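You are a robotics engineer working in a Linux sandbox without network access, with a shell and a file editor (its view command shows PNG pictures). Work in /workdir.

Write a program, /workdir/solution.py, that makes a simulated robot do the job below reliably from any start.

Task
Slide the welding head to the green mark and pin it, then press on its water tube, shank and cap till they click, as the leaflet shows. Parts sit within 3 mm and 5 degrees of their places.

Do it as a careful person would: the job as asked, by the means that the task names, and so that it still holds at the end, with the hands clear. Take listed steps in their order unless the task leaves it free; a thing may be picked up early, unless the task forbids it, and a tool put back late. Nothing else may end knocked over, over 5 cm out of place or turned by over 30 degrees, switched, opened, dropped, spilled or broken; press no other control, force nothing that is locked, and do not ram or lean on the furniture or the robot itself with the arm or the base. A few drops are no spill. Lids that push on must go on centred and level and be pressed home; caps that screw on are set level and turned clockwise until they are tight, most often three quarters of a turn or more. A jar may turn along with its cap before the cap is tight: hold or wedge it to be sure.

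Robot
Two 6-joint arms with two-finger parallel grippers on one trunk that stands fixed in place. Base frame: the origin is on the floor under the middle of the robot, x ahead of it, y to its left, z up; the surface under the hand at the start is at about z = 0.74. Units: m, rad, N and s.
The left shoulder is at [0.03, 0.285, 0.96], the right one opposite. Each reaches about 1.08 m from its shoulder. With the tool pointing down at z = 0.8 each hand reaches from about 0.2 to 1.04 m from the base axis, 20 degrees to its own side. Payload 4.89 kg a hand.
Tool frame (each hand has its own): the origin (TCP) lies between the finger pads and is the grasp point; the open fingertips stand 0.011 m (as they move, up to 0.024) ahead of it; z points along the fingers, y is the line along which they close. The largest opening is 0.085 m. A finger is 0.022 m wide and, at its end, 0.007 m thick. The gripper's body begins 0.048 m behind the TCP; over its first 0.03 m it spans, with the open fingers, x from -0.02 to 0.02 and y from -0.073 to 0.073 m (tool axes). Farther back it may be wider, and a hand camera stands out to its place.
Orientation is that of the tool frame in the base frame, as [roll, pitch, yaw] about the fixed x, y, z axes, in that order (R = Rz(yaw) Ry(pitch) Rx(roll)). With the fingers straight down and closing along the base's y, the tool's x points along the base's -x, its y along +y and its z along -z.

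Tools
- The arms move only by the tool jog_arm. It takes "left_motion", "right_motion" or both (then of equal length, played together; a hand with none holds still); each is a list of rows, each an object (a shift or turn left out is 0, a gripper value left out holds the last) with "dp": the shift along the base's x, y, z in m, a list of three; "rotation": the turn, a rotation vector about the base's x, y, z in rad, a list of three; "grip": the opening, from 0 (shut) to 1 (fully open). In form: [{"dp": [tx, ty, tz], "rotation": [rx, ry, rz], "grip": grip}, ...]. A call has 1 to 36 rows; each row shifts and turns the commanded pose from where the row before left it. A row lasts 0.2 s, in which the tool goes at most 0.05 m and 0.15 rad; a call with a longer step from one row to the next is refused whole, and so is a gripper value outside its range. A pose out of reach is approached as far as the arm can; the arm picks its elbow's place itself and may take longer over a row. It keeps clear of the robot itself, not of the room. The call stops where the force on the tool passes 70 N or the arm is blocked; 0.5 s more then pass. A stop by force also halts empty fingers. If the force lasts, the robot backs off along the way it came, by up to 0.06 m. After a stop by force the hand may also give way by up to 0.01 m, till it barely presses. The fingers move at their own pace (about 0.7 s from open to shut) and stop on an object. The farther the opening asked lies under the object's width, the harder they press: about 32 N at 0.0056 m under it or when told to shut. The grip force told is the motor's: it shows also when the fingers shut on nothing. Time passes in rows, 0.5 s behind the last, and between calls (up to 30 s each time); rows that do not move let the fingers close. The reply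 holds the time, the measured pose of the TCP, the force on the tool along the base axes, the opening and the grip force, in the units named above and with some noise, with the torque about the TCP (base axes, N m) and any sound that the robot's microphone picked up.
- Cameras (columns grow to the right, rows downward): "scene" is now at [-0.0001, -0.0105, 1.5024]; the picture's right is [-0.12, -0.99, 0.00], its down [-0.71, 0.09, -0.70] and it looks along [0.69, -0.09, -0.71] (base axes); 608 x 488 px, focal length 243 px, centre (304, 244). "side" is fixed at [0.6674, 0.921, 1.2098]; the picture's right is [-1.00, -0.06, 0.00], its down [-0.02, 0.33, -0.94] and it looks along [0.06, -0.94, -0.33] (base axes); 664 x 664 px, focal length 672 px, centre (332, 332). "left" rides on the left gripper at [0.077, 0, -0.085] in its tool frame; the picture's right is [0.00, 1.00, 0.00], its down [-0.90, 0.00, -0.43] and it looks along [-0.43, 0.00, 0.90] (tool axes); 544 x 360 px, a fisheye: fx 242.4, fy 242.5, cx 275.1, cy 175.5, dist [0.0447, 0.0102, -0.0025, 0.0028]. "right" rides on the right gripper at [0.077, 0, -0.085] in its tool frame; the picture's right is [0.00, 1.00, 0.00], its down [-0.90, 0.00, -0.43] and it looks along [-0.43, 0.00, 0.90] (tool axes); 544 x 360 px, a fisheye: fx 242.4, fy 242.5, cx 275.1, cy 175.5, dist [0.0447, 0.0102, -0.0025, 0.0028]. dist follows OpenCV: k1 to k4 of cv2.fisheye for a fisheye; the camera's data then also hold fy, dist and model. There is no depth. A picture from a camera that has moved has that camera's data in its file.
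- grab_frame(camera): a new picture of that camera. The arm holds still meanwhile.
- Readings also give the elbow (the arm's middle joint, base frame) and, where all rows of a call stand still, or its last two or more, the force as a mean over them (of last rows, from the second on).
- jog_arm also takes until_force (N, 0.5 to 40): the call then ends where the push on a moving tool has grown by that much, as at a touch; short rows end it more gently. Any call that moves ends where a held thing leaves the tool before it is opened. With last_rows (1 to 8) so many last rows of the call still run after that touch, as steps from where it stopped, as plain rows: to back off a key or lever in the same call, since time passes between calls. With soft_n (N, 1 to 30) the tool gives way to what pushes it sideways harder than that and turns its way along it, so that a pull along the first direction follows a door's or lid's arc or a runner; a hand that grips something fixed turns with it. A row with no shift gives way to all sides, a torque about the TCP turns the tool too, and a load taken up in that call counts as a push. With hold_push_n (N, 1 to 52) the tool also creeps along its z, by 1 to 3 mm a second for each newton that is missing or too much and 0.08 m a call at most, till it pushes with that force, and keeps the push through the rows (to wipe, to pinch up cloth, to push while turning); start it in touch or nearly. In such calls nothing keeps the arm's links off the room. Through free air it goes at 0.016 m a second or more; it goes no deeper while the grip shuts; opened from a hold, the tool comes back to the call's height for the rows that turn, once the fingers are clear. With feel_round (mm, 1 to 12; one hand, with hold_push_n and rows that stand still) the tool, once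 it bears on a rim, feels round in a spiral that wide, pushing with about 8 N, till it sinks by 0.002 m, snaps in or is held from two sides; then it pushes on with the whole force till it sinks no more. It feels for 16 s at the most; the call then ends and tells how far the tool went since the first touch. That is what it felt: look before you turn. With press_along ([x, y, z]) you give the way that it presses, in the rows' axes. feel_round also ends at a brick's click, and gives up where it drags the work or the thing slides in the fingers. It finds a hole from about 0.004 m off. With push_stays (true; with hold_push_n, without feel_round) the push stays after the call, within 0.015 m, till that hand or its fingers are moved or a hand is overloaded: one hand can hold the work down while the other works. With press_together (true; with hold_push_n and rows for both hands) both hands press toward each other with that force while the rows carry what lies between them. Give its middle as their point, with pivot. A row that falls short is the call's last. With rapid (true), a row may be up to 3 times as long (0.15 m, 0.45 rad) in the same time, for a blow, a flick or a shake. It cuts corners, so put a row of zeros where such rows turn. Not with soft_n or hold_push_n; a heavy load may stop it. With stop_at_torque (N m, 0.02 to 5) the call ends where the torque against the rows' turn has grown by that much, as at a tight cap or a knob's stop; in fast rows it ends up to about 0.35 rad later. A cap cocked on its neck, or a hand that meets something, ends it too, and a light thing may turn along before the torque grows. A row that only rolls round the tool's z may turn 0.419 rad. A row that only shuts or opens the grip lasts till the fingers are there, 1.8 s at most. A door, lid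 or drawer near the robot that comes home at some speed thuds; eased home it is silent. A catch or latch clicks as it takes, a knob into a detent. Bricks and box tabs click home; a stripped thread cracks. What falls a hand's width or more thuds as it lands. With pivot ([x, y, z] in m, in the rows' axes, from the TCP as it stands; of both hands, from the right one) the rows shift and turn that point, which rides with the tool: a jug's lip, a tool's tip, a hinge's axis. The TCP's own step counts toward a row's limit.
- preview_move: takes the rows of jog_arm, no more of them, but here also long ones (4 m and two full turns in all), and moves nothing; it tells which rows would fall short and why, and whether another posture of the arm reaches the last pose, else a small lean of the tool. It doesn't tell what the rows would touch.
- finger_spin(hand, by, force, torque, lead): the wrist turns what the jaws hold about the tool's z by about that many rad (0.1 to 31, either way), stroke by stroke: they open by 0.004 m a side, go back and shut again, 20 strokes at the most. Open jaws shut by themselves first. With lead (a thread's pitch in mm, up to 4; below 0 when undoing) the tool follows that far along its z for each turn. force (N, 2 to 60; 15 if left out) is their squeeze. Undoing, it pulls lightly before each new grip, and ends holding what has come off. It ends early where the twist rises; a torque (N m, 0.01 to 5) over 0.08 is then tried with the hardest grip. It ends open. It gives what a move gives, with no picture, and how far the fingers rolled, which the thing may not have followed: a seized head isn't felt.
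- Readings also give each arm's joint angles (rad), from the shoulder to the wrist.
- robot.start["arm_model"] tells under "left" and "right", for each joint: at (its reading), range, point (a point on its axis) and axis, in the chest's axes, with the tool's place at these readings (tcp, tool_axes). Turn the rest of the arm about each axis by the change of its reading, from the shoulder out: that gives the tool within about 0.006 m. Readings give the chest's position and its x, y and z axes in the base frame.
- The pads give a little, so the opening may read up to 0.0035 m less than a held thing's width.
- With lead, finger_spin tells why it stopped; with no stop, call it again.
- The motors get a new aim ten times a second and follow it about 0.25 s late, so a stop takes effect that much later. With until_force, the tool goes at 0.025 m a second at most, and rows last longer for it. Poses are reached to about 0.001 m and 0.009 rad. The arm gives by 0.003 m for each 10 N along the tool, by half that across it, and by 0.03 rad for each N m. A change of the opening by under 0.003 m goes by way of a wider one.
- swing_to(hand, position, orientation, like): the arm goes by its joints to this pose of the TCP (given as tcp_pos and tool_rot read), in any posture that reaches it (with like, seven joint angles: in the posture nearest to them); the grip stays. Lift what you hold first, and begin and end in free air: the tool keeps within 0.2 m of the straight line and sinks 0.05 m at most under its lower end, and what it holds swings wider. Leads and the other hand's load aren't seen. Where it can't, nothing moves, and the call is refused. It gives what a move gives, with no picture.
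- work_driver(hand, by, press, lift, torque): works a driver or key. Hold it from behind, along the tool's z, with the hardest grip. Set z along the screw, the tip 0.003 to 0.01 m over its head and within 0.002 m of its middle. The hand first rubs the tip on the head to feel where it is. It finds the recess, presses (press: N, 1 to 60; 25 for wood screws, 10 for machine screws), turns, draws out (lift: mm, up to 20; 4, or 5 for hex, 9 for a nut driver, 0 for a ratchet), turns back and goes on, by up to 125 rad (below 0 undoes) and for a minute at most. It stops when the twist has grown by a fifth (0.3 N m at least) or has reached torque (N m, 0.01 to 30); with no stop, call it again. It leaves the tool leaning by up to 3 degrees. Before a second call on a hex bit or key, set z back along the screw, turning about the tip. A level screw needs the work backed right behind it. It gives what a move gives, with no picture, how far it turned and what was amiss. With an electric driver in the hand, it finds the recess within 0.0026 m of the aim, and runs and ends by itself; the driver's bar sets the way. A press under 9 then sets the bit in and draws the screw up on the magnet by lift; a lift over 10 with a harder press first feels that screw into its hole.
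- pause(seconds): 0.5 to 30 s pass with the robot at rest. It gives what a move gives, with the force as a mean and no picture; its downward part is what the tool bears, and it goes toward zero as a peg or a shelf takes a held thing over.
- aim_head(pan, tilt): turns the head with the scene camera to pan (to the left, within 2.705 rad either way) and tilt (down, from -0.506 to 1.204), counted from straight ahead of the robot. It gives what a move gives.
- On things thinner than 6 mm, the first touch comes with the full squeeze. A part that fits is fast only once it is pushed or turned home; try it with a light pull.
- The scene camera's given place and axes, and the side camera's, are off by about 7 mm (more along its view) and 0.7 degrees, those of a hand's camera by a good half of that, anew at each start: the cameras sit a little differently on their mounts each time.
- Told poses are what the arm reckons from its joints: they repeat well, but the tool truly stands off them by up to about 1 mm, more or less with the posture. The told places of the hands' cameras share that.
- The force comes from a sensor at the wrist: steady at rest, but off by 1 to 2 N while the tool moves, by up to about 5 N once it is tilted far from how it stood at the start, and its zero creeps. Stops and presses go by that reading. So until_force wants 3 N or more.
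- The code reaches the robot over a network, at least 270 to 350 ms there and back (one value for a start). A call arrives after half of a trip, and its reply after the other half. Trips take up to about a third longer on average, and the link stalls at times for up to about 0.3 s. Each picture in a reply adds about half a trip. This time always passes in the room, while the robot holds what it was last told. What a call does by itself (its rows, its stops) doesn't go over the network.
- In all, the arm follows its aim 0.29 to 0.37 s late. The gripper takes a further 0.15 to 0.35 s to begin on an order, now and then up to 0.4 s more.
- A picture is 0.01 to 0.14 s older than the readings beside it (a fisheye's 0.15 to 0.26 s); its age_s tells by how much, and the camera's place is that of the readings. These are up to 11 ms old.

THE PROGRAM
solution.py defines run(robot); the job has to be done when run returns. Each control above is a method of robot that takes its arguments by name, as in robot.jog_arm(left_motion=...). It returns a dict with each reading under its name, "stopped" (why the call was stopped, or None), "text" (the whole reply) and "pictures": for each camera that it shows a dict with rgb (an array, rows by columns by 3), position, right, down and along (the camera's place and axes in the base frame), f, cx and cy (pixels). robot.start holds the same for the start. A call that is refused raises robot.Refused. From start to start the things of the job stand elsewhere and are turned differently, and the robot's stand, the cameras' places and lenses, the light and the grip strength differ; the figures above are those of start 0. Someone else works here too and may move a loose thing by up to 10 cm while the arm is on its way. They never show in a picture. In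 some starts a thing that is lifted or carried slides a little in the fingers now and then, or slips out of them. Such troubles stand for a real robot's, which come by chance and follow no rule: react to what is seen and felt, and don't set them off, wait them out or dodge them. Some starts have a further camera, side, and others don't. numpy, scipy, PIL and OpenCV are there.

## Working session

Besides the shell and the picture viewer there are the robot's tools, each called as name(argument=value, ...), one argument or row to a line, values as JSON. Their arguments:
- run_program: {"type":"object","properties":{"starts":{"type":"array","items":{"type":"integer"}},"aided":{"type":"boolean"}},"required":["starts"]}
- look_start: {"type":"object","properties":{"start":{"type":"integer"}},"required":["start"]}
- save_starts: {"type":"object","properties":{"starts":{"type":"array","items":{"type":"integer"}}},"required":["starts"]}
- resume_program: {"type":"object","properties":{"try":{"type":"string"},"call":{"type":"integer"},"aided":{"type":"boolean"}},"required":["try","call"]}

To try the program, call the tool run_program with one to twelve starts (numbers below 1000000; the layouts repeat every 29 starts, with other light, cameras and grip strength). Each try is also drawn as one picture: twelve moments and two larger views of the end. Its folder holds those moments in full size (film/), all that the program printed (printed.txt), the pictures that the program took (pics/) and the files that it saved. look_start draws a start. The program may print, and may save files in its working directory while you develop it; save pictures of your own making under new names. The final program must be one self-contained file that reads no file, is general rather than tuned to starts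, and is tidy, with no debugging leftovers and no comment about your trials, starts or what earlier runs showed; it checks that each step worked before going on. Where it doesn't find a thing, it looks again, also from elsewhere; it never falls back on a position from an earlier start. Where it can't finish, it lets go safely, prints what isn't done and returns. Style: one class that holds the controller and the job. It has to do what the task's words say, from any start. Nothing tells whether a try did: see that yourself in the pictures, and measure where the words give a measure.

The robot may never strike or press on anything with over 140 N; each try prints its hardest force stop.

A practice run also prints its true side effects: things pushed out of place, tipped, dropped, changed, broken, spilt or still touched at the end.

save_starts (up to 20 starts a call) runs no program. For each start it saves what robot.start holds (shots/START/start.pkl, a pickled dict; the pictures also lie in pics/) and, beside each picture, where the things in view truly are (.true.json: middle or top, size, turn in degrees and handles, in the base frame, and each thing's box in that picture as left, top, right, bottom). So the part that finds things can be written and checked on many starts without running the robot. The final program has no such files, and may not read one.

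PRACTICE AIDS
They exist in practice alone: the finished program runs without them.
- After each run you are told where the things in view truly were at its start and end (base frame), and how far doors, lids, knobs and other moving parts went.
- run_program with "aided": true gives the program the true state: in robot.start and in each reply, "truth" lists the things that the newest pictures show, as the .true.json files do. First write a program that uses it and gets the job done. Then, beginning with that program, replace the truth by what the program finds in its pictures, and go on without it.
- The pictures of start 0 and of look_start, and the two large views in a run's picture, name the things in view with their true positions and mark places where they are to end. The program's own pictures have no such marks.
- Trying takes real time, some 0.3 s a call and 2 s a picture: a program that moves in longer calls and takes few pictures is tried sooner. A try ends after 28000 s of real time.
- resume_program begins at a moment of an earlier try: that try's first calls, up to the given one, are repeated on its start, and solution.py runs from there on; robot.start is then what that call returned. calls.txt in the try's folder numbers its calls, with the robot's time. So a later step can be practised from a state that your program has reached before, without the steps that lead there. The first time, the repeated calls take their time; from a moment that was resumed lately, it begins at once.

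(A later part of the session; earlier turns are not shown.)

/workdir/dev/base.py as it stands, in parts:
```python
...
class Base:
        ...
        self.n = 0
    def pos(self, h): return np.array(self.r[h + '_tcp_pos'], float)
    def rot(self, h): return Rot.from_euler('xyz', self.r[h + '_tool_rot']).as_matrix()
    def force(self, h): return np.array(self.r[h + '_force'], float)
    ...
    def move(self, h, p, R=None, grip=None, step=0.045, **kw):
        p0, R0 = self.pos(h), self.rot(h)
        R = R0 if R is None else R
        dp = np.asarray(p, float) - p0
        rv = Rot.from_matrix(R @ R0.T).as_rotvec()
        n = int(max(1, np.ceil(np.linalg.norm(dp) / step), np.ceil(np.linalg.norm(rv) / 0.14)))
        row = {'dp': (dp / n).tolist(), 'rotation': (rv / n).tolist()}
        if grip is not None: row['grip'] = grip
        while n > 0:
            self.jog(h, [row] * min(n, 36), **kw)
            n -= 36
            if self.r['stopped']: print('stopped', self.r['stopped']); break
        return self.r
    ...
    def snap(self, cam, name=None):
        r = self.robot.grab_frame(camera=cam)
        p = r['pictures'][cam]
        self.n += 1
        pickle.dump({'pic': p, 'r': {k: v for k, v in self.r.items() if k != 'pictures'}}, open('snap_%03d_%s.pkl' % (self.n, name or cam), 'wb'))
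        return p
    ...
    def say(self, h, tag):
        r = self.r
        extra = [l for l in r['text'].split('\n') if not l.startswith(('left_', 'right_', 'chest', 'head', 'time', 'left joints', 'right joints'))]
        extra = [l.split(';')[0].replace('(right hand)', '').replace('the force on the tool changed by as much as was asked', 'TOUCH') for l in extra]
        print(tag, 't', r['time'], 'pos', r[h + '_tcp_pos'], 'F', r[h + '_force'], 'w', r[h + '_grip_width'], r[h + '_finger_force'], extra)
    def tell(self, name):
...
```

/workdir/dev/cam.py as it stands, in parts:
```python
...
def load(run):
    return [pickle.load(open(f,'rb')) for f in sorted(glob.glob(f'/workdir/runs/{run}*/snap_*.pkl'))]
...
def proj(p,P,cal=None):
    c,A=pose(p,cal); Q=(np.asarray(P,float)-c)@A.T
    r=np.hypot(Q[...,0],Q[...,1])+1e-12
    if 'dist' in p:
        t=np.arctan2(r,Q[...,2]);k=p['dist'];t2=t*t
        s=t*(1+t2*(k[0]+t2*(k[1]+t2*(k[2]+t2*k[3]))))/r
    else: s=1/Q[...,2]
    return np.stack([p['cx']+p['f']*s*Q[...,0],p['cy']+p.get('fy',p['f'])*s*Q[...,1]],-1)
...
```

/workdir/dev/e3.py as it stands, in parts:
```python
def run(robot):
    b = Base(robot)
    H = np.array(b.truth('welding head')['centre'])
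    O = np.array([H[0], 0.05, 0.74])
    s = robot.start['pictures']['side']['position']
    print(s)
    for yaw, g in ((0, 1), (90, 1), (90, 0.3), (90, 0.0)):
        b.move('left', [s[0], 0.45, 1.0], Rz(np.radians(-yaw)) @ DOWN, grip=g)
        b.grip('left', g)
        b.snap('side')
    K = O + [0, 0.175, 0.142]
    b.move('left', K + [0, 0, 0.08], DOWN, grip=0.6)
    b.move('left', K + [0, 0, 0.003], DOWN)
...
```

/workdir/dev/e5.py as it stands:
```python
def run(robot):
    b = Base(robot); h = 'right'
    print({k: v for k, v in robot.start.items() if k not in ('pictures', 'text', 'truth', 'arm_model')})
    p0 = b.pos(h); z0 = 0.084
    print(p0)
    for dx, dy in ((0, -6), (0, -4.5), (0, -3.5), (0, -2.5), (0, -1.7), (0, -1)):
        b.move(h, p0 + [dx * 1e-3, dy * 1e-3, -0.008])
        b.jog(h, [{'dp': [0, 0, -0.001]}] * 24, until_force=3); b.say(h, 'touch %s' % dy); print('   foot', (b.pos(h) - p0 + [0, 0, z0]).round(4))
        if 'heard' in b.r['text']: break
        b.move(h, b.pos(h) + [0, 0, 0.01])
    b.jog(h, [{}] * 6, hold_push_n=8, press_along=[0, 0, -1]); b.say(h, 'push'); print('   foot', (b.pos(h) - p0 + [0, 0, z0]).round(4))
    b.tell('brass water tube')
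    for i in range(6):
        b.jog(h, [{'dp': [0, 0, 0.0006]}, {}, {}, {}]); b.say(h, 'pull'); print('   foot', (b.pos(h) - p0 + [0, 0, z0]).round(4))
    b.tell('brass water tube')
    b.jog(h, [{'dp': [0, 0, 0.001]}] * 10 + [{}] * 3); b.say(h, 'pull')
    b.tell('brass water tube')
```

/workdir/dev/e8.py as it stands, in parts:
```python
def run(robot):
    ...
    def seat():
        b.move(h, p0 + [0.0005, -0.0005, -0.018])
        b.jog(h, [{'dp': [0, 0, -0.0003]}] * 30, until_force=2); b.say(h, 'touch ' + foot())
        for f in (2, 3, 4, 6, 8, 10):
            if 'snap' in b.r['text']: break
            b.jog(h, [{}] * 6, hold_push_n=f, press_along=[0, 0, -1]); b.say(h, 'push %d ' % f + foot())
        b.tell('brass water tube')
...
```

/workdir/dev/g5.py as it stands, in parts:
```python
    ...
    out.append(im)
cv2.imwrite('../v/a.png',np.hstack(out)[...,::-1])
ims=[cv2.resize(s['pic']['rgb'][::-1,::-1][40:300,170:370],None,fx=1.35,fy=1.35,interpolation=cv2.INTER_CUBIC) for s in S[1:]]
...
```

resume_program(
  try="runs/007_start28",
  call=65,
  aided=true,
)

```text
start 28: the program ran to its end; ended at 138 s after 27 calls; force stops 0; side effects: wh tube is still touched; picture: runs/011_start28/film.png
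truly, at the start (base frame, m): locking pin middle [0.593, -0.257, 0.765], turned -105.0 degrees; brass water tube middle [0.479, -0.218, 0.78], turned -121.0 degrees; copper shank middle [0.826, -0.047, 0.788], turned -44.0 degrees; copper tip cap middle [0.723, -0.105, 0.75], turned -148.0 degrees; welding head middle [0.565, 0.175, 0.792], slid to 0.0 (shut 0.0, open 0.05); grey parts holder middle [0.479, -0.218, 0.752], turned -121.0 degrees; leaflet middle [0.832, 0.286, 0.873], turned -83.0 degrees
truly, at the end (base frame, m): locking pin middle [0.543, 0.006, 0.777], turned -102.0 degrees; brass water tube middle [0.566, 0.052, 0.834], turned -125.0 degrees; copper shank middle [0.826, -0.047, 0.788], turned -44.0 degrees; copper tip cap middle [0.723, -0.105, 0.75], turned -148.0 degrees; welding head middle [0.565, 0.126, 0.792], slid to 0.0488 (shut 0.0, open 0.05); grey parts holder middle [0.478, -0.218, 0.752], turned -121.0 degrees; leaflet middle [0.832, 0.286, 0.873], turned -83.0 degrees
truly, parts that move: welding head slides from 0 (shut) to 50 (open) mm: 0 at the start, 0 to 49.7 on the way, 48.8 at the end
5, 0.834], 'yaw': -121.0, 'tilt': 0, 'foot_top_z': [0.8, 0.868]}
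pull [ 0.0007 -0.0006  0.06  ] t 99.7 pos [0.5627, 0.0499, 0.8635] F [-1.1, 1.0, -3.6] w 0.0059 20.2 []
pull [ 0.0009 -0.0006  0.0619] t 101.4 pos [0.5629, 0.0499, 0.8654] F [0.2, 1.2, -0.9] w 0.0059 20.2 ['heard: pop']
touch [ 0.0003 -0.0006  0.0601] t 107.9 pos [0.5623, 0.0499, 0.8636] F [0.3, 1.3, -2.3] w 0.0059 19.9 ['heard: snap', 'stopped in row 22 : TOUCH']
   truth {'name': 'brass water tube', 'centre': [0.565, 0.05, 0.834], 'yaw': -120.0, 'tilt': 0, 'foot_top_z': [0.8, 0.868]}
side x [ 0.0007 -0.0005  0.0601] t 110.0 pos [0.5627, 0.05, 0.8636] F [-2.6, 0.6, -2.6] w 0.0059 20.0 []
side x [ 0.0007 -0.0005  0.0601] t 111.7 pos [0.5627, 0.05, 0.8636] F [-2.7, 0.7, -2.7] w 0.0059 20.5 []
side x [ 0.0011 -0.0005  0.0601] t 113.4 pos [0.5631, 0.05, 0.8636] F [-5.2, 0.6, -2.6] w 0.0059 20.6 []
side x [ 0.0013 -0.0004  0.0601] t 115.1 pos [0.5633, 0.0501, 0.8636] F [-6.5, 0.6, -2.3] w 0.0059 20.0 []
side x [ 0.0016 -0.0004  0.0601] t 116.8 pos [0.5636, 0.0501, 0.8636] F [-8.5, -0.2, -2.4] w 0.0059 20.8 []
side x [ 0.002  -0.0003  0.06  ] t 118.5 pos [0.564, 0.0502, 0.8635] F [-9.3, -0.7, -2.6] w 0.0059 20.2 []
side x [ 0.0024 -0.0002  0.06  ] t 120.2 pos [0.5644, 0.0503, 0.8635] F [-11.6, -1.0, -2.2] w 0.0059 20.5 []
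side x [ 0.0027 -0.0001  0.0598] t 121.9 pos [0.5647, 0.0504, 0.8633] F [-12.1, -1.2, -1.8] w 0.0059 20.5 []
   truth {'name': 'brass water tube', 'centre': [0.566, 0.05, 0.834], 'yaw': -124.0, 'tilt': 2, 'foot_top_z': [0.8, 0.868]}
side y [ 0.0023 -0.0002  0.0598] t 125.1 pos [0.5643, 0.0503, 0.8633] F [-9.6, 0.3, -2.4] w 0.0059 20.3 []
side y [0.0022 0.0002 0.0598] t 126.8 pos [0.5642, 0.0507, 0.8633] F [-8.1, -2.3, -2.3] w 0.0059 19.8 []
side y [0.002  0.0004 0.0599] t 128.6 pos [0.564, 0.0509, 0.8634] F [-7.7, -2.7, -2.0] w 0.0059 20.3 []
side y [0.002  0.0008 0.0599] t 130.3 pos [0.564, 0.0513, 0.8634] F [-8.5, -5.2, -1.9] w 0.0059 20.5 []
side y [0.002  0.0012 0.0598] t 132.0 pos [0.564, 0.0517, 0.8633] F [-8.7, -5.6, -2.0] w 0.0059 20.4 []
side y [0.0021 0.0016 0.0598] t 133.7 pos [0.5641, 0.0521, 0.8633] F [-8.7, -7.7, -1.1] w 0.0059 20.4 []
side y [0.0022 0.0016 0.0599] t 135.4 pos [0.5642, 0.0521, 0.8634] F [-8.9, -8.3, -1.0] w 0.0059 20.7 []
side y [0.0023 0.002  0.0599] t 137.1 pos [0.5643, 0.0525, 0.8634] F [-8.9, -11.0, -1.0] w 0.0059 20.3 []
   truth {'name': 'brass water tube', 'centre': [0.566, 0.052, 0.834], 'yaw': -125.0, 'tilt': 2, 'foot_top_z': [0.8, 0.868]}
```

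```bash
cd /workdir && cut -c1-200 runs/011*/printed.txt | head -24
```

```text
touch [ 0.0006 -0.0006  0.06  ] t 97.5 pos [0.5626, 0.0499, 0.8635] F [-0.4, 1.2, -2.4] w 0.0059 20.6 ['heard: snap', 'stopped in row 21 : TOUCH']
   truth {'name': 'brass water tube', 'centre': [0.565, 0.05, 0.834], 'yaw': -121.0, 'tilt': 0, 'foot_top_z': [0.8, 0.868]}
pull [ 0.0007 -0.0006  0.06  ] t 99.7 pos [0.5627, 0.0499, 0.8635] F [-1.1, 1.0, -3.6] w 0.0059 20.2 []
pull [ 0.0009 -0.0006  0.0619] t 101.4 pos [0.5629, 0.0499, 0.8654] F [0.2, 1.2, -0.9] w 0.0059 20.2 ['heard: pop']
touch [ 0.0003 -0.0006  0.0601] t 107.9 pos [0.5623, 0.0499, 0.8636] F [0.3, 1.3, -2.3] w 0.0059 19.9 ['heard: snap', 'stopped in row 22 : TOUCH']
   truth {'name': 'brass water tube', 'centre': [0.565, 0.05, 0.834], 'yaw': -120.0, 'tilt': 0, 'foot_top_z': [0.8, 0.868]}
side x [ 0.0007 -0.0005  0.0601] t 110.0 pos [0.5627, 0.05, 0.8636] F [-2.6, 0.6, -2.6] w 0.0059 20.0 []
side x [ 0.0007 -0.0005  0.0601] t 111.7 pos [0.5627, 0.05, 0.8636] F [-2.7, 0.7, -2.7] w 0.0059 20.5 []
side x [ 0.0011 -0.0005  0.0601] t 113.4 pos [0.5631, 0.05, 0.8636] F [-5.2, 0.6, -2.6] w 0.0059 20.6 []
side x [ 0.0013 -0.0004  0.0601] t 115.1 pos [0.5633, 0.0501, 0.8636] F [-6.5, 0.6, -2.3] w 0.0059 20.0 []
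side x [ 0.0016 -0.0004  0.0601] t 116.8 pos [0.5636, 0.0501, 0.8636] F [-8.5, -0.2, -2.4] w 0.0059 20.8 []
side x [ 0.002  -0.0003  0.06  ] t 118.5 pos [0.564, 0.0502, 0.8635] F [-9.3, -0.7, -2.6] w 0.0059 20.2 []
side x [ 0.0024 -0.0002  0.06  ] t 120.2 pos [0.5644, 0.0503, 0.8635] F [-11.6, -1.0, -2.2] w 0.0059 20.5 []
side x [ 0.0027 -0.0001  0.0598] t 121.9 pos [0.5647, 0.0504, 0.8633] F [-12.1, -1.2, -1.8] w 0.0059 20.5 []
   truth {'name': 'brass water tube', 'centre': [0.566, 0.05, 0.834], 'yaw': -124.0, 'tilt': 2, 'foot_top_z': [0.8, 0.868]}
side y [ 0.0023 -0.0002  0.0598] t 125.1 pos [0.5643, 0.0503, 0.8633] F [-9.6, 0.3, -2.4] w 0.0059 20.3 []
side y [0.0022 0.0002 0.0598] t 126.8 pos [0.5642, 0.0507, 0.8633] F [-8.1, -2.3, -2.3] w 0.0059 19.8 []
side y [0.002  0.0004 0.0599] t 128.6 pos [0.564, 0.0509, 0.8634] F [-7.7, -2.7, -2.0] w 0.0059 20.3 []
side y [0.002  0.0008 0.0599] t 130.3 pos [0.564, 0.0513, 0.8634] F [-8.5, -5.2, -1.9] w 0.0059 20.5 []
side y [0.002  0.0012 0.0598] t 132.0 pos [0.564, 0.0517, 0.8633] F [-8.7, -5.6, -2.0] w 0.0059 20.4 []
side y [0.0021 0.0016 0.0598] t 133.7 pos [0.5641, 0.0521, 0.8633] F [-8.7, -7.7, -1.1] w 0.0059 20.4 []
side y [0.0022 0.0016 0.0599] t 135.4 pos [0.5642, 0.0521, 0.8634] F [-8.9, -8.3, -1.0] w 0.0059 20.7 []
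side y [0.0023 0.002  0.0599] t 137.1 pos [0.5643, 0.0525, 0.8634] F [-8.9, -11.0, -1.0] w 0.0059 20.3 []
   truth {'name': 'brass water tube', 'centre': [0.566, 0.052, 0.834], 'yaw': -125.0, 'tilt': 2, 'foot_top_z': [0.8, 0.868]}
```

```bash
cd /workdir/dev && cat > g6.py <<'EOF'
from cam import *
out=[]
for s in (0,1,6,11,16,17,19,23):
    d=pickle.load(open(f'../shots/{s}/start.pkl','rb'));p=d['pictures']['scene']
    x=1.5-np.arange(330)*.004;y=0.9-np.arange(450)*.004
    P=np.stack([*np.meshgrid(x,y,indexing='ij'),np.full((330,450),.74)],-1)
    q=proj(p,P).astype(np.float32);im=cv2.remap(p['rgb'],q[...,0],q[...,1],cv2.INTER_LINEAR)
    for v in np.arange(0.2,1.5,.2): i=int((1.5-v)/.004);im[i,::4]=(255,0,0);cv2.putText(im,'%.1f'%v,(0,i),0,.35,(255,0,0))
    for v in np.arange(-.8,.9,.2): i=int((.9-v)/.004);im[::4,i]=(255,0,0);cv2.putText(im,'%.1f'%v,(i,325),0,.35,(255,0,0))
    out.append(im)
cv2.imwrite('../v/a.png',np.vstack([np.hstack(out[:4]),np.hstack(out[4:])])[...,::-1])
def hs(c):
    h=cv2.cvtColor(np.float32(c/255.)[None,None],cv2.COLOR_RGB2HSV)[0,0];return '%3d %.2f %.2f'%tuple(h)
for s in range(0,29):
    d=pickle.load(open(f'../shots/{s}/start.pkl','rb'))
    T={t['name']:t for c in d['pictures'] for t in json.load(open(f'../shots/{s}/pics/000_{c}.true.json'))['things']}
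    p=d['pictures']['right'];row=[]
    rgb=p['rgb'].astype(float);g=(rgb[...,1]>rgb[...,0]*1.08)&(rgb[...,1]>rgb[...,2]*1.03)&(rgb[...,1]>60)
    row.append('table '+hs(np.median(rgb[g],0)))
    for n,dz,k in (('locking pin',.014,2),('copper shank',0,3),('copper tip cap',0,2),('brass water tube',.012,1)):
        u,v=proj(p,np.array(T[n]['centre'])+[0,0,dz]).round().astype(int)
        w=rgb[max(0,v-7):v+8,max(0,u-7):u+8].reshape(-1,3)
        if len(w)<9: row.append('-');continue
        m=(w[:,0]-w[:,2]);row.append(n[-4:]+' '+hs(w[np.argsort(-m)[:k*6]].mean(0)))
    print(s,' | '.join(row))
EOF
python3 g6.py
```

```text
0 table 138 0.16 0.47 |  pin   6 0.51 0.33 | hank  25 0.59 0.49 |  cap  22 0.52 0.75 | tube  42 0.52 0.38
1 table 113 0.19 0.58 |  pin  63 0.13 0.19 | hank  28 0.67 0.47 |  cap  27 0.58 0.73 | tube  52 0.50 0.41
2 table 151 0.19 0.55 |  pin   0 0.68 0.78 | hank 240 0.02 0.22 |  cap  26 0.45 0.67 | tube  41 0.29 0.39
3 table 130 0.16 0.58 |  pin   2 0.71 0.87 | hank  23 0.65 0.52 |  cap  24 0.48 0.62 | tube  45 0.43 0.41
4 table 133 0.19 0.65 |  pin   9 0.32 0.55 | hank  26 0.61 0.69 |  cap  28 0.52 0.88 | tube  49 0.35 0.44
5 table 123 0.16 0.45 |  pin   2 0.72 0.68 | hank  26 0.65 0.38 |  cap  23 0.56 0.62 | tube  38 0.39 0.38
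6 table 143 0.18 0.57 |  pin   0 0.53 0.88 | hank  35 0.30 0.41 |  cap  24 0.56 0.63 | tube  47 0.18 0.40
7 table 167 0.23 0.56 |  pin   0 0.67 0.72 | hank  26 0.56 0.42 |  cap  30 0.39 0.53 | tube  64 0.31 0.33
8 table 108 0.18 0.55 |  pin   3 0.60 0.86 | hank  33 0.34 0.35 |  cap  28 0.52 0.64 | tube  34 0.36 0.40
9 table 128 0.17 0.50 |  pin   2 0.74 0.72 | hank  25 0.67 0.40 |  cap  23 0.61 0.66 | tube  46 0.52 0.30
10 table  87 0.21 0.48 |  pin  45 0.24 0.39 | hank  24 0.67 0.49 |  cap  24 0.60 0.67 | tube  38 0.55 0.40
11 table 128 0.16 0.69 |  pin  58 0.07 0.22 | hank  59 0.16 0.31 |  cap  26 0.54 0.89 | tube  44 0.51 0.48
12 table 149 0.18 0.62 |  pin   0 0.64 0.92 | hank  25 0.61 0.58 |  cap  24 0.54 0.76 | tube  54 0.43 0.44
13 table 157 0.20 0.56 |  pin 358 0.54 0.80 | hank  26 0.43 0.88 |  cap  26 0.52 0.68 | tube  59 0.35 0.40
14 table  97 0.17 0.61 |  pin   3 0.74 0.96 | hank  27 0.51 0.45 |  cap  24 0.56 0.70 | tube  38 0.39 0.41
15 table 102 0.17 0.61 |  pin   3 0.73 0.96 | hank  22 0.63 0.66 |  cap  27 0.53 0.87 | tube  42 0.55 0.51
16 table 141 0.19 0.75 |  pin   2 0.68 1.00 | hank 157 0.05 0.14 |  cap  29 0.41 0.74 | tube  54 0.33 0.43
17 table 161 0.21 0.59 |  pin 359 0.61 0.88 | hank  25 0.54 0.51 |  cap  24 0.52 0.73 | tube  47 0.37 0.38
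18 table 156 0.20 0.55 |  pin 359 0.61 0.82 | hank  25 0.57 0.43 |  cap  26 0.47 0.56 | tube  49 0.33 0.35
19 table  93 0.19 0.60 |  pin   4 0.63 0.97 | hank  27 0.70 0.46 |  cap  93 0.19 0.63 | tube  39 0.53 0.44
20 table  96 0.17 0.90 |  pin   5 0.68 0.95 | hank  27 0.66 0.72 |  cap  29 0.60 0.89 | tube  43 0.14 0.94
21 table 112 0.17 0.54 |  pin   2 0.73 0.82 | hank  25 0.67 0.45 |  cap  24 0.58 0.74 | tube  42 0.59 0.37
22 table 117 0.17 0.50 |  pin   3 0.72 0.71 | hank  25 0.69 0.42 |  cap  26 0.58 0.58 | tube  43 0.43 0.30
23 table 131 0.19 0.53 |  pin   2 0.70 0.73 | hank  23 0.57 0.82 |  cap  25 0.54 0.56 | tube  46 0.50 0.35
24 table 111 0.17 0.62 |  pin   2 0.66 0.96 | hank  24 0.65 0.59 |  cap  26 0.53 0.86 | tube  41 0.47 0.58
25 table 125 0.14 0.54 |  pin   2 0.67 0.81 | hank  43 0.05 0.16 |  cap  24 0.54 0.67 | tube  46 0.42 0.37
26 table 147 0.21 0.64 |  pin   2 0.62 0.83 | hank  32 0.54 0.44 |  cap  35 0.42 0.69 | tube  54 0.37 0.35
27 table 147 0.20 0.56 |  pin   0 0.56 0.79 | hank  28 0.62 0.43 |  cap  25 0.51 0.67 | tube  42 0.40 0.37
28 table 136 0.21 0.60 |  pin   2 0.69 0.81 | hank 120 0.07 0.18 |  cap  26 0.54 0.78 | tube  46 0.44 0.49
```

View /workdir/v/a.png

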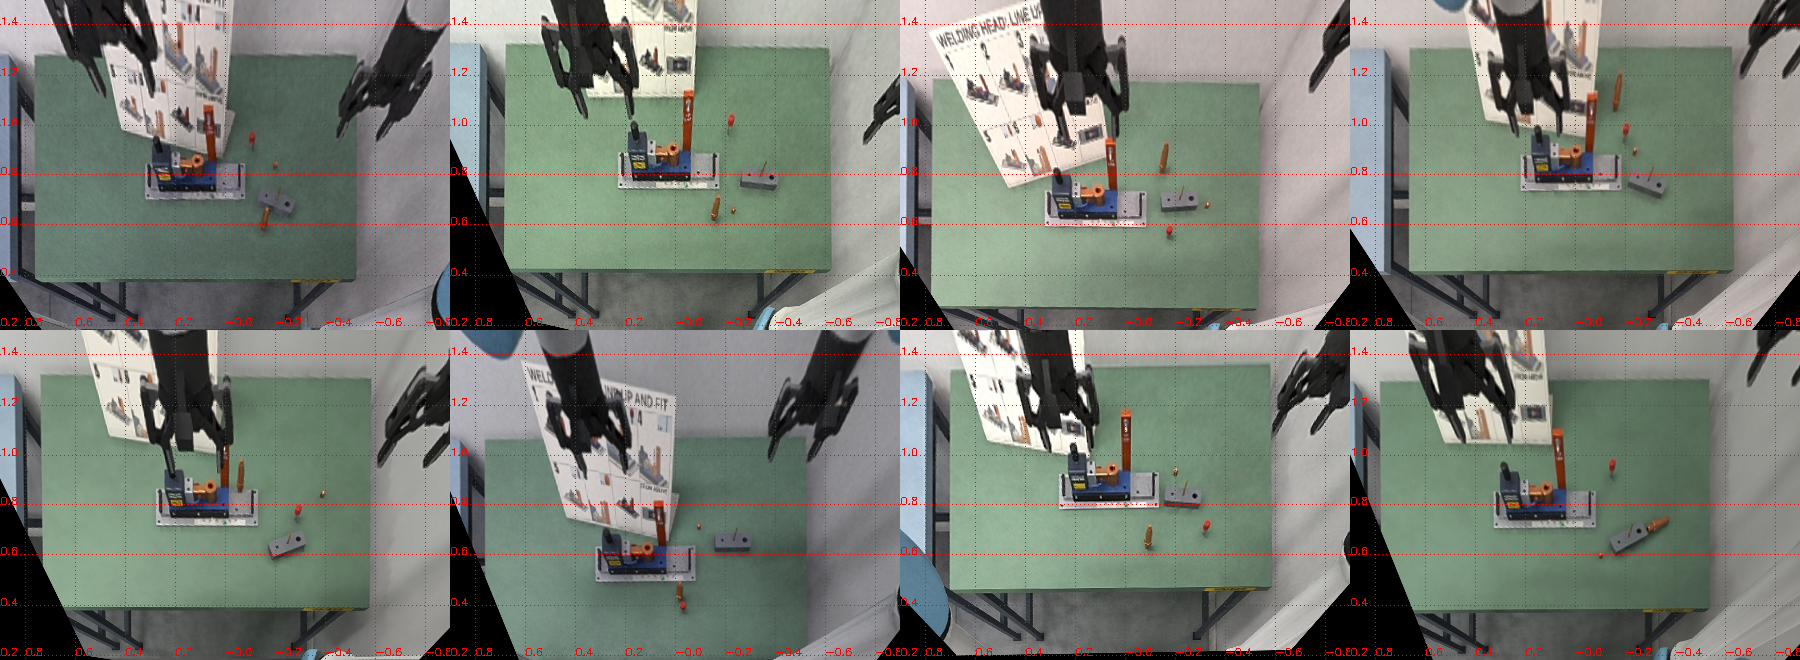

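```bash
cd /workdir && cat > dev/job.py <<'EOF'
"""Lines up the welding head, pins it, and fits its water tube, shank and cap.

The right hand looks and fits the parts; the left hand slides the head. Tables of sizes are in mm, all else is in m.
The slide's frame has its origin on the bench under the tip line, x toward the post and y toward the knob.
A pose of a hand is (x, y, z, heading, lean): the fingers close level and lean forward along the heading.
A pose of a part is (foot, axis): the middle of its lower end and the direction to its upper end.
"""
from itertools import product
from types import SimpleNamespace

import cv2
import numpy as np
from scipy.optimize import least_squares
from scipy.spatial.transform import Rotation

MM = 0.001
DEG = np.pi / 180
UP = np.array([0.0, 0.0, 1.0])


class WeldingHeadJob:
    BENCH_Z = 0.74
    BENCH_COLOUR = np.array([124.0, 150.0, 128.0])
    CLUTTER = 0.108
    FULL_OPENING = 0.085

    # outline: (height, radius, colour from there up); grip: lowest height that a finger may touch;
    # seat: where the foot ends, from the socket's axis; entry: height of the foot where it first meets its mate.
    PARTS = {
        "pin": SimpleNamespace(
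            outline=[(0, 0, "steel"), (0, 3, "steel"), (2, 5, "steel"), (29, 5, "red"), (29, 11.5, "red"),
                     (48, 11.5, "red"), (51, 8.5, "red"), (51, 0, None)],
            colour="red", width=23, middle=39, grip=32, seat=(-22.3, -45, 10.5), entry=39.5, press=6, clicks=False),
        "tube": SimpleNamespace(
            outline=[(0, 0, "brass"), (0, 2, "brass"), (1, 3, "brass"), (67, 3, "brass"), (68, 2, "brass"),
                     (68, 0, None)],
            colour="brass", width=6, middle=34, grip=34, seat=(0, 0, 60), entry=81, press=7, clicks=True),
        "shank": SimpleNamespace(
            outline=[(0, 0, "copper"), (0, 8.3, "copper"), (1, 9.3, "copper"), (19, 9.3, "hex"), (19, 14.8, "hex"),
                     (29, 14.8, "hex"), (29, 12.2, "copper"), (64, 12.2, "copper"), (87, 7.8, "copper"),
                     (87, 5.8, "copper"), (96, 5.5, "copper"), (97, 4.5, "copper"), (97, 0, None)],
            colour="copper", width=24.5, middle=45, grip=35, seat=(0, 0, 62), entry=128, press=12, clicks=True),
        "cap": SimpleNamespace(
            outline=[(0, 0, "copper"), (0, 7.8, "copper"), (12, 7.9, "copper"), (15, 7.3, "copper"),
                     (17.5, 5.8, "copper"), (19.2, 3.9, "copper"), (20, 2.2, "copper"), (20, 0, None)],
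            colour="copper", width=16, middle=9, grip=1.5, seat=(0, 0, 149), entry=159, press=12, clicks=True),
    }

    # name: (x range, y range, z range, round, rides on the carriage)
    SOLIDS = {
        "plate": ((-67, 67), (-128, 267), (0, 8), False, False),
        "rail": ((-38, 38), (-108, 248), (0, 22), False, False),
        "right stop": ((-38, 38), (-109, -99), (0, 35), False, False),
        "left stop": ((-38, 38), (238, 248), (0, 35), False, False),
        "post": ((48, 66), (-15, 15), (0, 178), False, False),
        "pointer": ((18, 48), (-5, 5), (155, 165), False, False),
        "carriage": ((-46, 46), (-60, 160), (0, 39.5), False, True),
        "socket": ((-22, 22), (-22, 22), (39, 81), True, True),
        "arm": ((-13, 13), (15, 62), (50, 76), False, True),
        "hoses": ((-36, 36), (32, 95), (39, 68), False, True),
        "clamp": ((-26, 26), (61, 92), (39, 85), False, True),
        "housing": ((-38, 38), (92, 160), (39, 108), False, True),
        "knob": ((-13, 13), (112, 138), (108, 142), True, True),
    }
    # (x, y, z, radius, rides on the carriage)
    SCREWS = np.array([(-58, 257.5, 8.5, 4.7, 0), (-58, -118, 8.5, 4.7, 0), (58, 257.5, 8.5, 4.7, 0),
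                       (58, -118, 8.5, 4.7, 0), (16, 76.5, 84.7, 4.8, 1), (-16, 76.5, 84.7, 4.8, 1)])
    MARK = np.array([-58.0, 0.0, 8.5])
    HOLDER = np.array([70.0, 28.0, 25.0])
    HOLDER_FLOOR = 6
    LEAFLET_WIDTH, LEAFLET_LENGTH, LEAFLET_LEAN = 420, 305, 30 * DEG

    def __init__(self, robot):
        self.robot = robot
        self.state = robot.start
        self.sounds = []
        self.mount = np.zeros(6)
        self.slide = None
        self.offset = 0.05
        self.holder = None
        self.leaflet = None
        self.loose = {}
        self.fitted = []
        self.held = None
        self.done = []
        picture = robot.start["pictures"]["right"]
        tcp, axes = self.tool("right")
        self.camera_place = (np.array(picture["position"]) - tcp) @ axes
        self.camera_along = np.array(picture["along"]) @ axes
        self.arm = self.measure_arm(robot.start)

    # ---------------------------------------------------------------- geometry

    @staticmethod
    def unit(vector):
        return vector / np.maximum(np.linalg.norm(vector, axis=-1, keepdims=True), 1e-12)

    @staticmethod
    def wrap(angle):
        return (angle + np.pi) % (2 * np.pi) - np.pi

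    @staticmethod
    def grid(*axes):
        return np.array(list(product(*axes)), float)

    @staticmethod
    def turn(heading):
        c, s = np.cos(heading), np.sin(heading)
        return np.array([[c, -s, 0], [s, c, 0], [0, 0, 1]])

    @classmethod
    def attitude(cls, heading, lean):
        c, s = np.cos(lean), np.sin(lean)
        return cls.turn(heading) @ np.array([[-c, 0, s], [0, 1, 0], [-s, 0, -c]])

    @classmethod
    def direction(cls, heading, tilt):
        return np.array([np.sin(tilt) * np.cos(heading), np.sin(tilt) * np.sin(heading), np.cos(tilt)])

    @classmethod
    def frame_along(cls, axis):
        side = cls.unit(np.cross(axis, [1.0, 0, 0] if abs(axis[2]) > 0.7 else UP))
        return np.column_stack([side, np.cross(axis, side), axis])

    def place(self, frame, points_mm):
        """Points given in mm in a frame (x, y, z, heading), in the base frame."""
        return frame[:3] + np.asarray(points_mm, float) * MM @ self.turn(frame[3]).T

    def on_head(self, point_mm):
        return self.place(self.slide, np.add(point_mm, [0, self.offset / MM, 0]))

    @property
    def bench(self):
        return self.BENCH_Z if self.slide is None else self.slide[2]

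    # ---------------------------------------------------------------- robot

    def call(self, control, **arguments):
        reply = getattr(self.robot, control)(**arguments)
        self.state = {**self.state, **reply}
        for line in reply["text"].splitlines():
            if line.startswith("heard:"):
                self.sounds += [word for word in ("snap", "pop") if word in line]
        return reply

    def jog(self, hand, rows, **options):
        return self.call("jog_arm", **{hand + "_motion": rows}, **options)["stopped"]

    def tool(self, hand):
        return (np.array(self.state[hand + "_tcp_pos"], float),
                Rotation.from_euler("xyz", self.state[hand + "_tool_rot"]).as_matrix())

    def pose(self, hand="right"):
        tcp, axes = self.tool(hand)
        ahead = self.bearing(tcp) if hand == "right" else 0.0
        heading = ahead + self.wrap(np.arctan2(-axes[0, 1], axes[1, 1]) - ahead)
        return np.array([*tcp, heading, np.arctan2(axes[:, 2] @ self.turn(heading)[:, 0], -axes[2, 2])])

    def opening(self, hand="right"):
        return self.state[hand + "_grip_width"]

    def set_opening(self, opening, hand="right"):
        self.jog(hand, [{"grip": float(np.clip(opening / self.FULL_OPENING, 0, 1))}])

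    def rows(self, hand, waypoints, step, eased=True):
        """Rows that lead from the hand's measured pose through the waypoints."""
        tcp, axes = self.tool(hand)
        start, rows = self.pose(hand), []
        for goal in waypoints:
            change = goal - start
            count = max(np.linalg.norm(change[:3]) / step, np.hypot(*change[3:]) / 0.14, 1e-3)
            weights = np.ones(int(np.ceil(count)))
            if eased and count > 1.5:
                weights = np.r_[0.5, weights[1:], 0.5]
            for share in np.cumsum(weights) / weights.sum():
                pose = start + share * change
                new_axes = self.attitude(*pose[3:])
                rows.append({"dp": (pose[:3] - tcp).tolist(),
                             "rotation": Rotation.from_matrix(new_axes @ axes.T).as_rotvec().tolist()})
                tcp, axes = pose[:3], new_axes
            start = goal
        return rows

    def move(self, *waypoints, hand="right", step=0.04, opening=None, **options):
        """Moves in straight lines; returns why it was stopped, or None."""
        rows = self.rows(hand, waypoints, step, eased="until_force" not in options)
        if opening is not None:
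            rows[0]["grip"] = float(np.clip(opening / self.FULL_OPENING, 0, 1))
        for first in range(0, len(rows), 36):
            stopped = self.jog(hand, rows[first:first + 36], **options)
            if stopped:
                return stopped
        return None

    def settle(self, goal, hand="right", within=0.0004):
        for _ in range(3):
            if np.linalg.norm(self.pose(hand)[:3] - goal[:3]) < within:
                break
            self.move(goal, hand=hand, step=0.004)

    @staticmethod
    def raised(pose, height):
        return pose + [0, 0, height, 0, 0]

    # ---------------------------------------------------------------- reach and clearance

    def measure_arm(self, start):
        model = start["arm_model"]["right"]
        point, axis = np.array(model["point"]), np.array(model["axis"])
        side = axis[1]
        flat = point - np.outer(point @ side, side)
        along = np.array(model["tool_axes"])[2]
        return SimpleNamespace(
            base=point[0] + start["chest position"], upper=np.linalg.norm(flat[3] - flat[1]),
            fore=np.linalg.norm(flat[4] - flat[3]), sideways=(point[5] - point[0]) @ side,
            wrist=abs((point[6] - point[5]) @ axis[5]), hand=(model["tcp"] - point[5]) @ along)

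    def bearing(self, point):
        return np.arctan2(point[1] - self.arm.base[1], point[0] - self.arm.base[0])

    def arm_spheres(self, pose):
        """Spheres (x, y, z, radius) round the right wrist and forearm, or None where the pose is out of reach."""
        arm = self.arm
        along = self.attitude(*pose[3:])[:, 2]
        wrist = pose[:3] - arm.hand * along
        radius = np.linalg.norm((wrist - arm.base)[:2])
        if radius < 0.3:
            return None
        swing = self.bearing(wrist) - np.arcsin(arm.sideways / radius)
        ahead, side = self.turn(swing).T[:2]
        knuckle = wrist - arm.wrist * self.unit(np.cross(along, side))
        end = knuckle - arm.sideways * side
        span = np.linalg.norm(end - arm.base)
        if not 0.25 < span < arm.upper + arm.fore - 0.008 or abs(pose[3] - swing) > 152 * DEG:
            return None
        line = (end - arm.base) / span
        foot = (arm.upper ** 2 - arm.fore ** 2 + span ** 2) / (2 * span)
        elbow = arm.base + foot * line + np.sqrt(arm.upper ** 2 - foot ** 2) * np.cross(line, side)
        centres = [wrist, wrist + 0.05 * along, knuckle, (wrist + knuckle) / 2, (knuckle + end) / 2]
        centres += list(np.linspace(end, elbow, 6))
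        return np.column_stack([centres, np.full(len(centres), 0.055)])

    @staticmethod
    def tip_reach(opening):
        """How far the fingertips stand ahead of the TCP."""
        return (np.sqrt(57.15 ** 2 - (opening / MM / 2 - 6.2) ** 2) - 33.1) * MM

    def hand_spheres(self, opening):
        """Spheres (x, y, z, radius) that fill the gripper, in the tool frame."""
        gap, tip = opening / MM / 2, self.tip_reach(opening) / MM
        spheres = []
        for side in (-1, 1):
            spheres += [(x, side * (gap + 3.5), tip - back, 3.5)
                        for x in (-8, -2.7, 2.7, 8) for back in np.linspace(3, 35, 7)]
            spheres += [(x, side * (gap + 9), tip - back, 4.5) for x in (-4, 4) for back in np.linspace(11, 35, 5)]
            for share in np.linspace(0, 1, 6):
                inner = (1 - share) * np.array([gap + 7, tip - 44]) + share * np.array([13, -85])
                outer = (1 - share) * np.array([gap + 27, tip - 50]) + share * np.array([62, tip - 99])
                spheres += [(x, side * inner[0], inner[1], 7.5) for x in (-12, 0, 12)]
                spheres += [(x, side * outer[0], outer[1], 8) for x in (-7, 7)]
            spheres += [(0, side * (gap + 17), tip - 47, 9), (0, side * 10, -61, 13), (0, side * 26, -82, 16)]
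        spheres += [(0, 0, z, 39) for z in (-125, -150, -175)] + [(x, 0, -108, 16) for x in (-24, 24)]
        spheres += [(-43, y, z, 15) for y in (-8, 8) for z in (-92, -113)]
        camera = self.camera_place / MM - 13 * self.camera_along
        spheres += [(*camera, 25), (*(camera + [40, 0, -125]) / 2, 10)]
        return np.array(spheres) * MM

    def part_spheres(self, name, foot, axis):
        outline = np.array([row[:2] for row in self.PARTS[name].outline], float) * MM
        heights = np.linspace(0.003, outline[-1, 0] - 0.003, 12)
        radii = np.minimum(np.interp(heights, *outline[1:-1].T), np.minimum(heights, heights[::-1]))
        return np.column_stack([foot + np.outer(heights, axis), radii])

    def slide_solids(self, names=None):
        """Solids as (centre, axes, half sizes, round)."""
        solids = []
        for name in names or self.SOLIDS:
            *ranges, is_round, rides = self.SOLIDS[name]
            centre = np.mean(ranges, axis=1) + [0, rides * self.offset / MM, 0]
            solids.append((self.place(self.slide, centre), self.turn(self.slide[3]),
                           np.ptp(ranges, axis=1) / 2 * MM, is_round))
        return solids

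    def part_solids(self, name, foot, axis):
        outline = self.PARTS[name].outline
        return [(foot + axis * (low + high) / 2 * MM, self.frame_along(axis),
                 np.array([max(lower, upper)] * 2 + [(high - low) / 2]) * MM, True)
                for (low, lower, _), (high, upper, _) in zip(outline, outline[1:]) if high > low]

    def fitted_solids(self):
        return [solid for name in self.fitted for solid in self.part_solids(name, self.seat(name), UP)]

    def fixed_solids(self):
        solids = [] if self.slide is None else self.slide_solids() + self.fitted_solids()
        if self.holder is not None:
            half = self.HOLDER * [1, 1, 0.5]
            solids.append((self.place(self.holder, [0, 0, half[2]]), self.turn(self.holder[3]), half * MM, False))
        if self.leaflet is not None:
            axes = self.turn(self.leaflet[3]) @ Rotation.from_rotvec([0, self.LEAFLET_LEAN, 0]).as_matrix()
            half = np.array([60, self.LEAFLET_WIDTH / 2, self.LEAFLET_LENGTH / 2]) * MM
            solids.append((self.leaflet[:3] + axes @ (half * [1, 0, 1]), axes, half, False))
        return solids

    def obstacles(self, but=None):
        return self.fixed_solids() + [solid for name, pose in self.loose.items() if name != but
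                                      for solid in self.part_solids(name, *pose)]

    @staticmethod
    def distances(points, solids):
        """Distance from each point to the nearest solid, below 0 inside one."""
        nearest = np.full(len(points), np.inf)
        for centre, axes, half, is_round in solids:
            local = np.abs((points - centre) @ axes)
            beyond = local - half
            if is_round:
                beyond = np.column_stack([np.hypot(local[:, 0], local[:, 1]) - half[0], beyond[:, 2]])
            distance = np.linalg.norm(np.maximum(beyond, 0), axis=1) + np.minimum(beyond.max(axis=1), 0)
            nearest = np.minimum(nearest, distance)
        return nearest

    def clearance(self, poses, hand, solids, floor=None):
        """Least gap between the right arm with these hand spheres and the solids; -inf where out of reach."""
        spheres = []
        for pose in poses:
            arm = self.arm_spheres(pose)
            if arm is None:
                return -np.inf
            spheres += [arm, np.column_stack([pose[:3] + hand[:, :3] @ self.attitude(*pose[3:]).T, hand[:, 3]])]
        spheres = np.vstack(spheres)
        gaps = self.distances(spheres[:, :3], solids)
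        heights = spheres[:, 2] - (self.bench if floor is None else floor)
        bulky = spheres[:, 3] > 0.006
        gaps = np.minimum(gaps, heights if floor is not None else np.where(bulky, heights, np.inf))
        return (gaps - spheres[:, 3]).min()

    def in_sight(self, eye, point, solids):
        line = np.linspace(point + 0.012 * self.unit(eye - point), eye, 80)
        return self.distances(line, solids).min() > -0.001

    def travel(self, goal, opening=None):
        """Takes the right hand up, across and down to the goal, clear of everything known."""
        start = self.pose()
        hand = self.hand_spheres(self.opening())
        if opening is not None:
            hand = np.vstack([hand, self.hand_spheres(opening)])
        if self.held:
            hand = np.vstack([hand, self.part_spheres(*self.held)])
        solids, best = self.obstacles(), None
        for height in max(start[2], goal[2]) + np.arange(0, 0.3, 0.015):
            ends = [self.raised(pose, height - pose[2]) for pose in (start, goal)]
            ends = [self.within_reach(pose) for pose in ends]
            count = int(np.linalg.norm(ends[1] - ends[0]) / 0.04 + np.linalg.norm((ends[1] - ends[0])[:3]) / 0.02) + 2
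            path = [self.within_reach(pose) for pose in np.linspace(*ends, min(count, 30))]
            gap = self.clearance(path, hand, solids, self.bench + self.CLUTTER - 0.012)
            if best is None or gap > best[0]:
                best = gap, ends
            if gap > 0.012:
                break
        if best[0] < 0.004:
            return False
        up, over = best[1]
        speed = 0.03 if self.held else 0.045
        if opening is not None and up[2] > start[2] + 0.002:
            self.move(up, step=speed)
        legs = [pose for pose, before in ((up, self.pose()), (over, up)) if np.abs(pose - before).max() > 0.003]
        if np.abs(goal - over).max() > 0.003 or not legs:
            legs.append(goal)
        stopped = self.move(*legs[:-1], goal, step=speed, opening=opening)
        return not stopped and np.linalg.norm(self.pose()[:3] - goal[:3]) < 0.006

    def within_reach(self, pose):
        """The pose, drawn toward the shoulder by up to 8 cm if it lies too far out."""
        inward = np.r_[self.turn(self.bearing(pose))[:, 0] * -0.01, 0, 0]
        return next((pose + n * inward for n in range(9) if self.arm_spheres(pose + n * inward) is not None), pose)

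    def look_at(self, target, heading, lean, distance):
        """A picture of the target from the free pose nearest to the one wished for, or None."""
        hand, solids = self.hand_spheres(self.FULL_OPENING), self.obstacles()
        sight = self.fixed_solids()
        changes = self.grid(np.arange(-90, 91, 15), np.arange(-10, 41, 10), np.arange(0, 161, 20))
        tries = 0
        for turn, tilt, back in changes[np.argsort(np.abs(changes) @ [1, 1.5, 0.5], kind="stable")]:
            angles = heading + turn * DEG, lean + tilt * DEG
            axes = self.attitude(*angles)
            eye = target - axes @ self.camera_along * (distance + back * MM)
            pose = np.r_[eye - axes @ self.camera_place, angles]
            if (self.clearance([pose], hand, solids, self.bench + self.CLUTTER - 0.015) > 0.015
                    and self.in_sight(eye, target, sight)):
                if self.travel(pose, self.FULL_OPENING):
                    return self.take()
                tries += 1
                if tries == 4:
                    break
        return None

    # ---------------------------------------------------------------- pictures

    def take(self, camera="right"):
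        return self.view(self.call("grab_frame", camera=camera)["pictures"][camera], camera)

    def view(self, picture, camera):
        """A picture with its colours evened out on the bench's green and sorted into soft maps."""
        rgb = picture["rgb"].astype(np.float32)
        soft = cv2.GaussianBlur(rgb, (0, 0), 0.7)
        green = (soft[..., 1] > 0.535 * (soft[..., 0] + soft[..., 2])) & (soft.min(axis=2) > 45) & (soft[..., 1] < 250)
        green &= soft[..., 1] > 0.99 * np.maximum(soft[..., 0], soft[..., 2])
        if green.sum() > 2000:
            gain = (self.BENCH_COLOUR / np.median(soft[green], axis=0)).astype(np.float32)
            rgb, soft = rgb * gain, soft * gain
        r, g, b = np.moveaxis(soft, 2, 0)
        total = r + g + b + 25

        def ramp(value, low, high):
            return np.clip((value - low) / (high - low), 0, 1)

        warm, yellow = ramp((r - b) / total, 0.05, 0.16), (g - b) / np.maximum(r - b, 1)
        blue = ramp((b - r) / total, 0.09, 0.2)
        greenness = (2 * g - r - b) / total
        bench = ramp(greenness, 0.045, 0.095) * (1 - warm) * (1 - blue)
        plain = (1 - bench) * (1 - warm) * (1 - blue)
        maps = {"warm": warm, "blue": blue, "bench": bench, "steel": (1 - bench) * (1 - warm),
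                "red": ramp((r - g) / total, 0.08, 0.24) * ramp(yellow, 0.3, 0.18),
                "copper": warm * ramp(yellow, 0.17, 0.28) * ramp(yellow, 0.8, 0.64),
                "brass": warm * ramp(yellow, 0.52, 0.66), "mark": ramp(greenness, 0.14, 0.3) * (1 - warm),
                "pale": plain * ramp(total, 380, 470), "grey": plain * ramp(total, 130, 190) * ramp(total, 620, 520),
                "dark": (1 - warm) * ramp(total, 300, 200)}
        maps["hex"] = maps["copper"]
        left, _, right = np.linalg.svd(np.array([picture[key] for key in ("right", "down", "along")], float))
        view = SimpleNamespace(
            rgb=rgb, maps=maps, told=(np.array(picture["position"], float), left @ right), camera=camera,
            focal=np.array([picture["f"], picture.get("fy", picture["f"])]), tool=self.tool("right"),
            centre=np.array([picture["cx"], picture["cy"]]), dist=picture.get("dist"), screws={},
            free=(cv2.erode(soft.max(axis=2), np.ones((3, 3))) > 6).astype(np.float32))
        self.aim(view, self.mount if camera == "right" else np.zeros(6))
        if camera == "right":
            spheres = self.hand_spheres(self.opening())[:-2]
            centres = view.tool[0] + spheres[:, :3] @ view.tool[1].T
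            radii = view.focal[0] * spheres[:, 3] / np.linalg.norm(centres - view.eye, axis=1)
            for pixel, radius in zip(self.project(view, centres), radii):
                cv2.circle(view.free, tuple(int(v) for v in pixel), int(radius + 2), 0, -1)
        return view

    @staticmethod
    def aim(view, mount):
        eye, axes = view.told
        view.eye, view.axes = eye + mount[:3] @ axes, Rotation.from_rotvec(mount[3:]).as_matrix() @ axes

    @staticmethod
    def project(view, points):
        local = (points - view.eye) @ view.axes.T
        if view.dist is None:
            scale = 1 / np.maximum(local[..., 2], 1e-3)
        else:
            radius = np.hypot(local[..., 0], local[..., 1]) + 1e-9
            angle = np.minimum(np.arctan2(radius, local[..., 2]), 1.6)
            scale = angle * np.polyval([*view.dist[::-1], 1], angle ** 2) / radius
        return local[..., :2] * scale[..., None] * view.focal + view.centre

    @staticmethod
    def on_level(view, pixel, height):
        """Where the ray through a pixel meets a level plane, or None."""
        flat = (np.asarray(pixel, float) - view.centre) / view.focal
        if view.dist is not None:
            angle = radius = np.linalg.norm(flat) + 1e-9
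            for _ in range(8):
                angle = radius / np.polyval([*view.dist[::-1], 1], angle ** 2)
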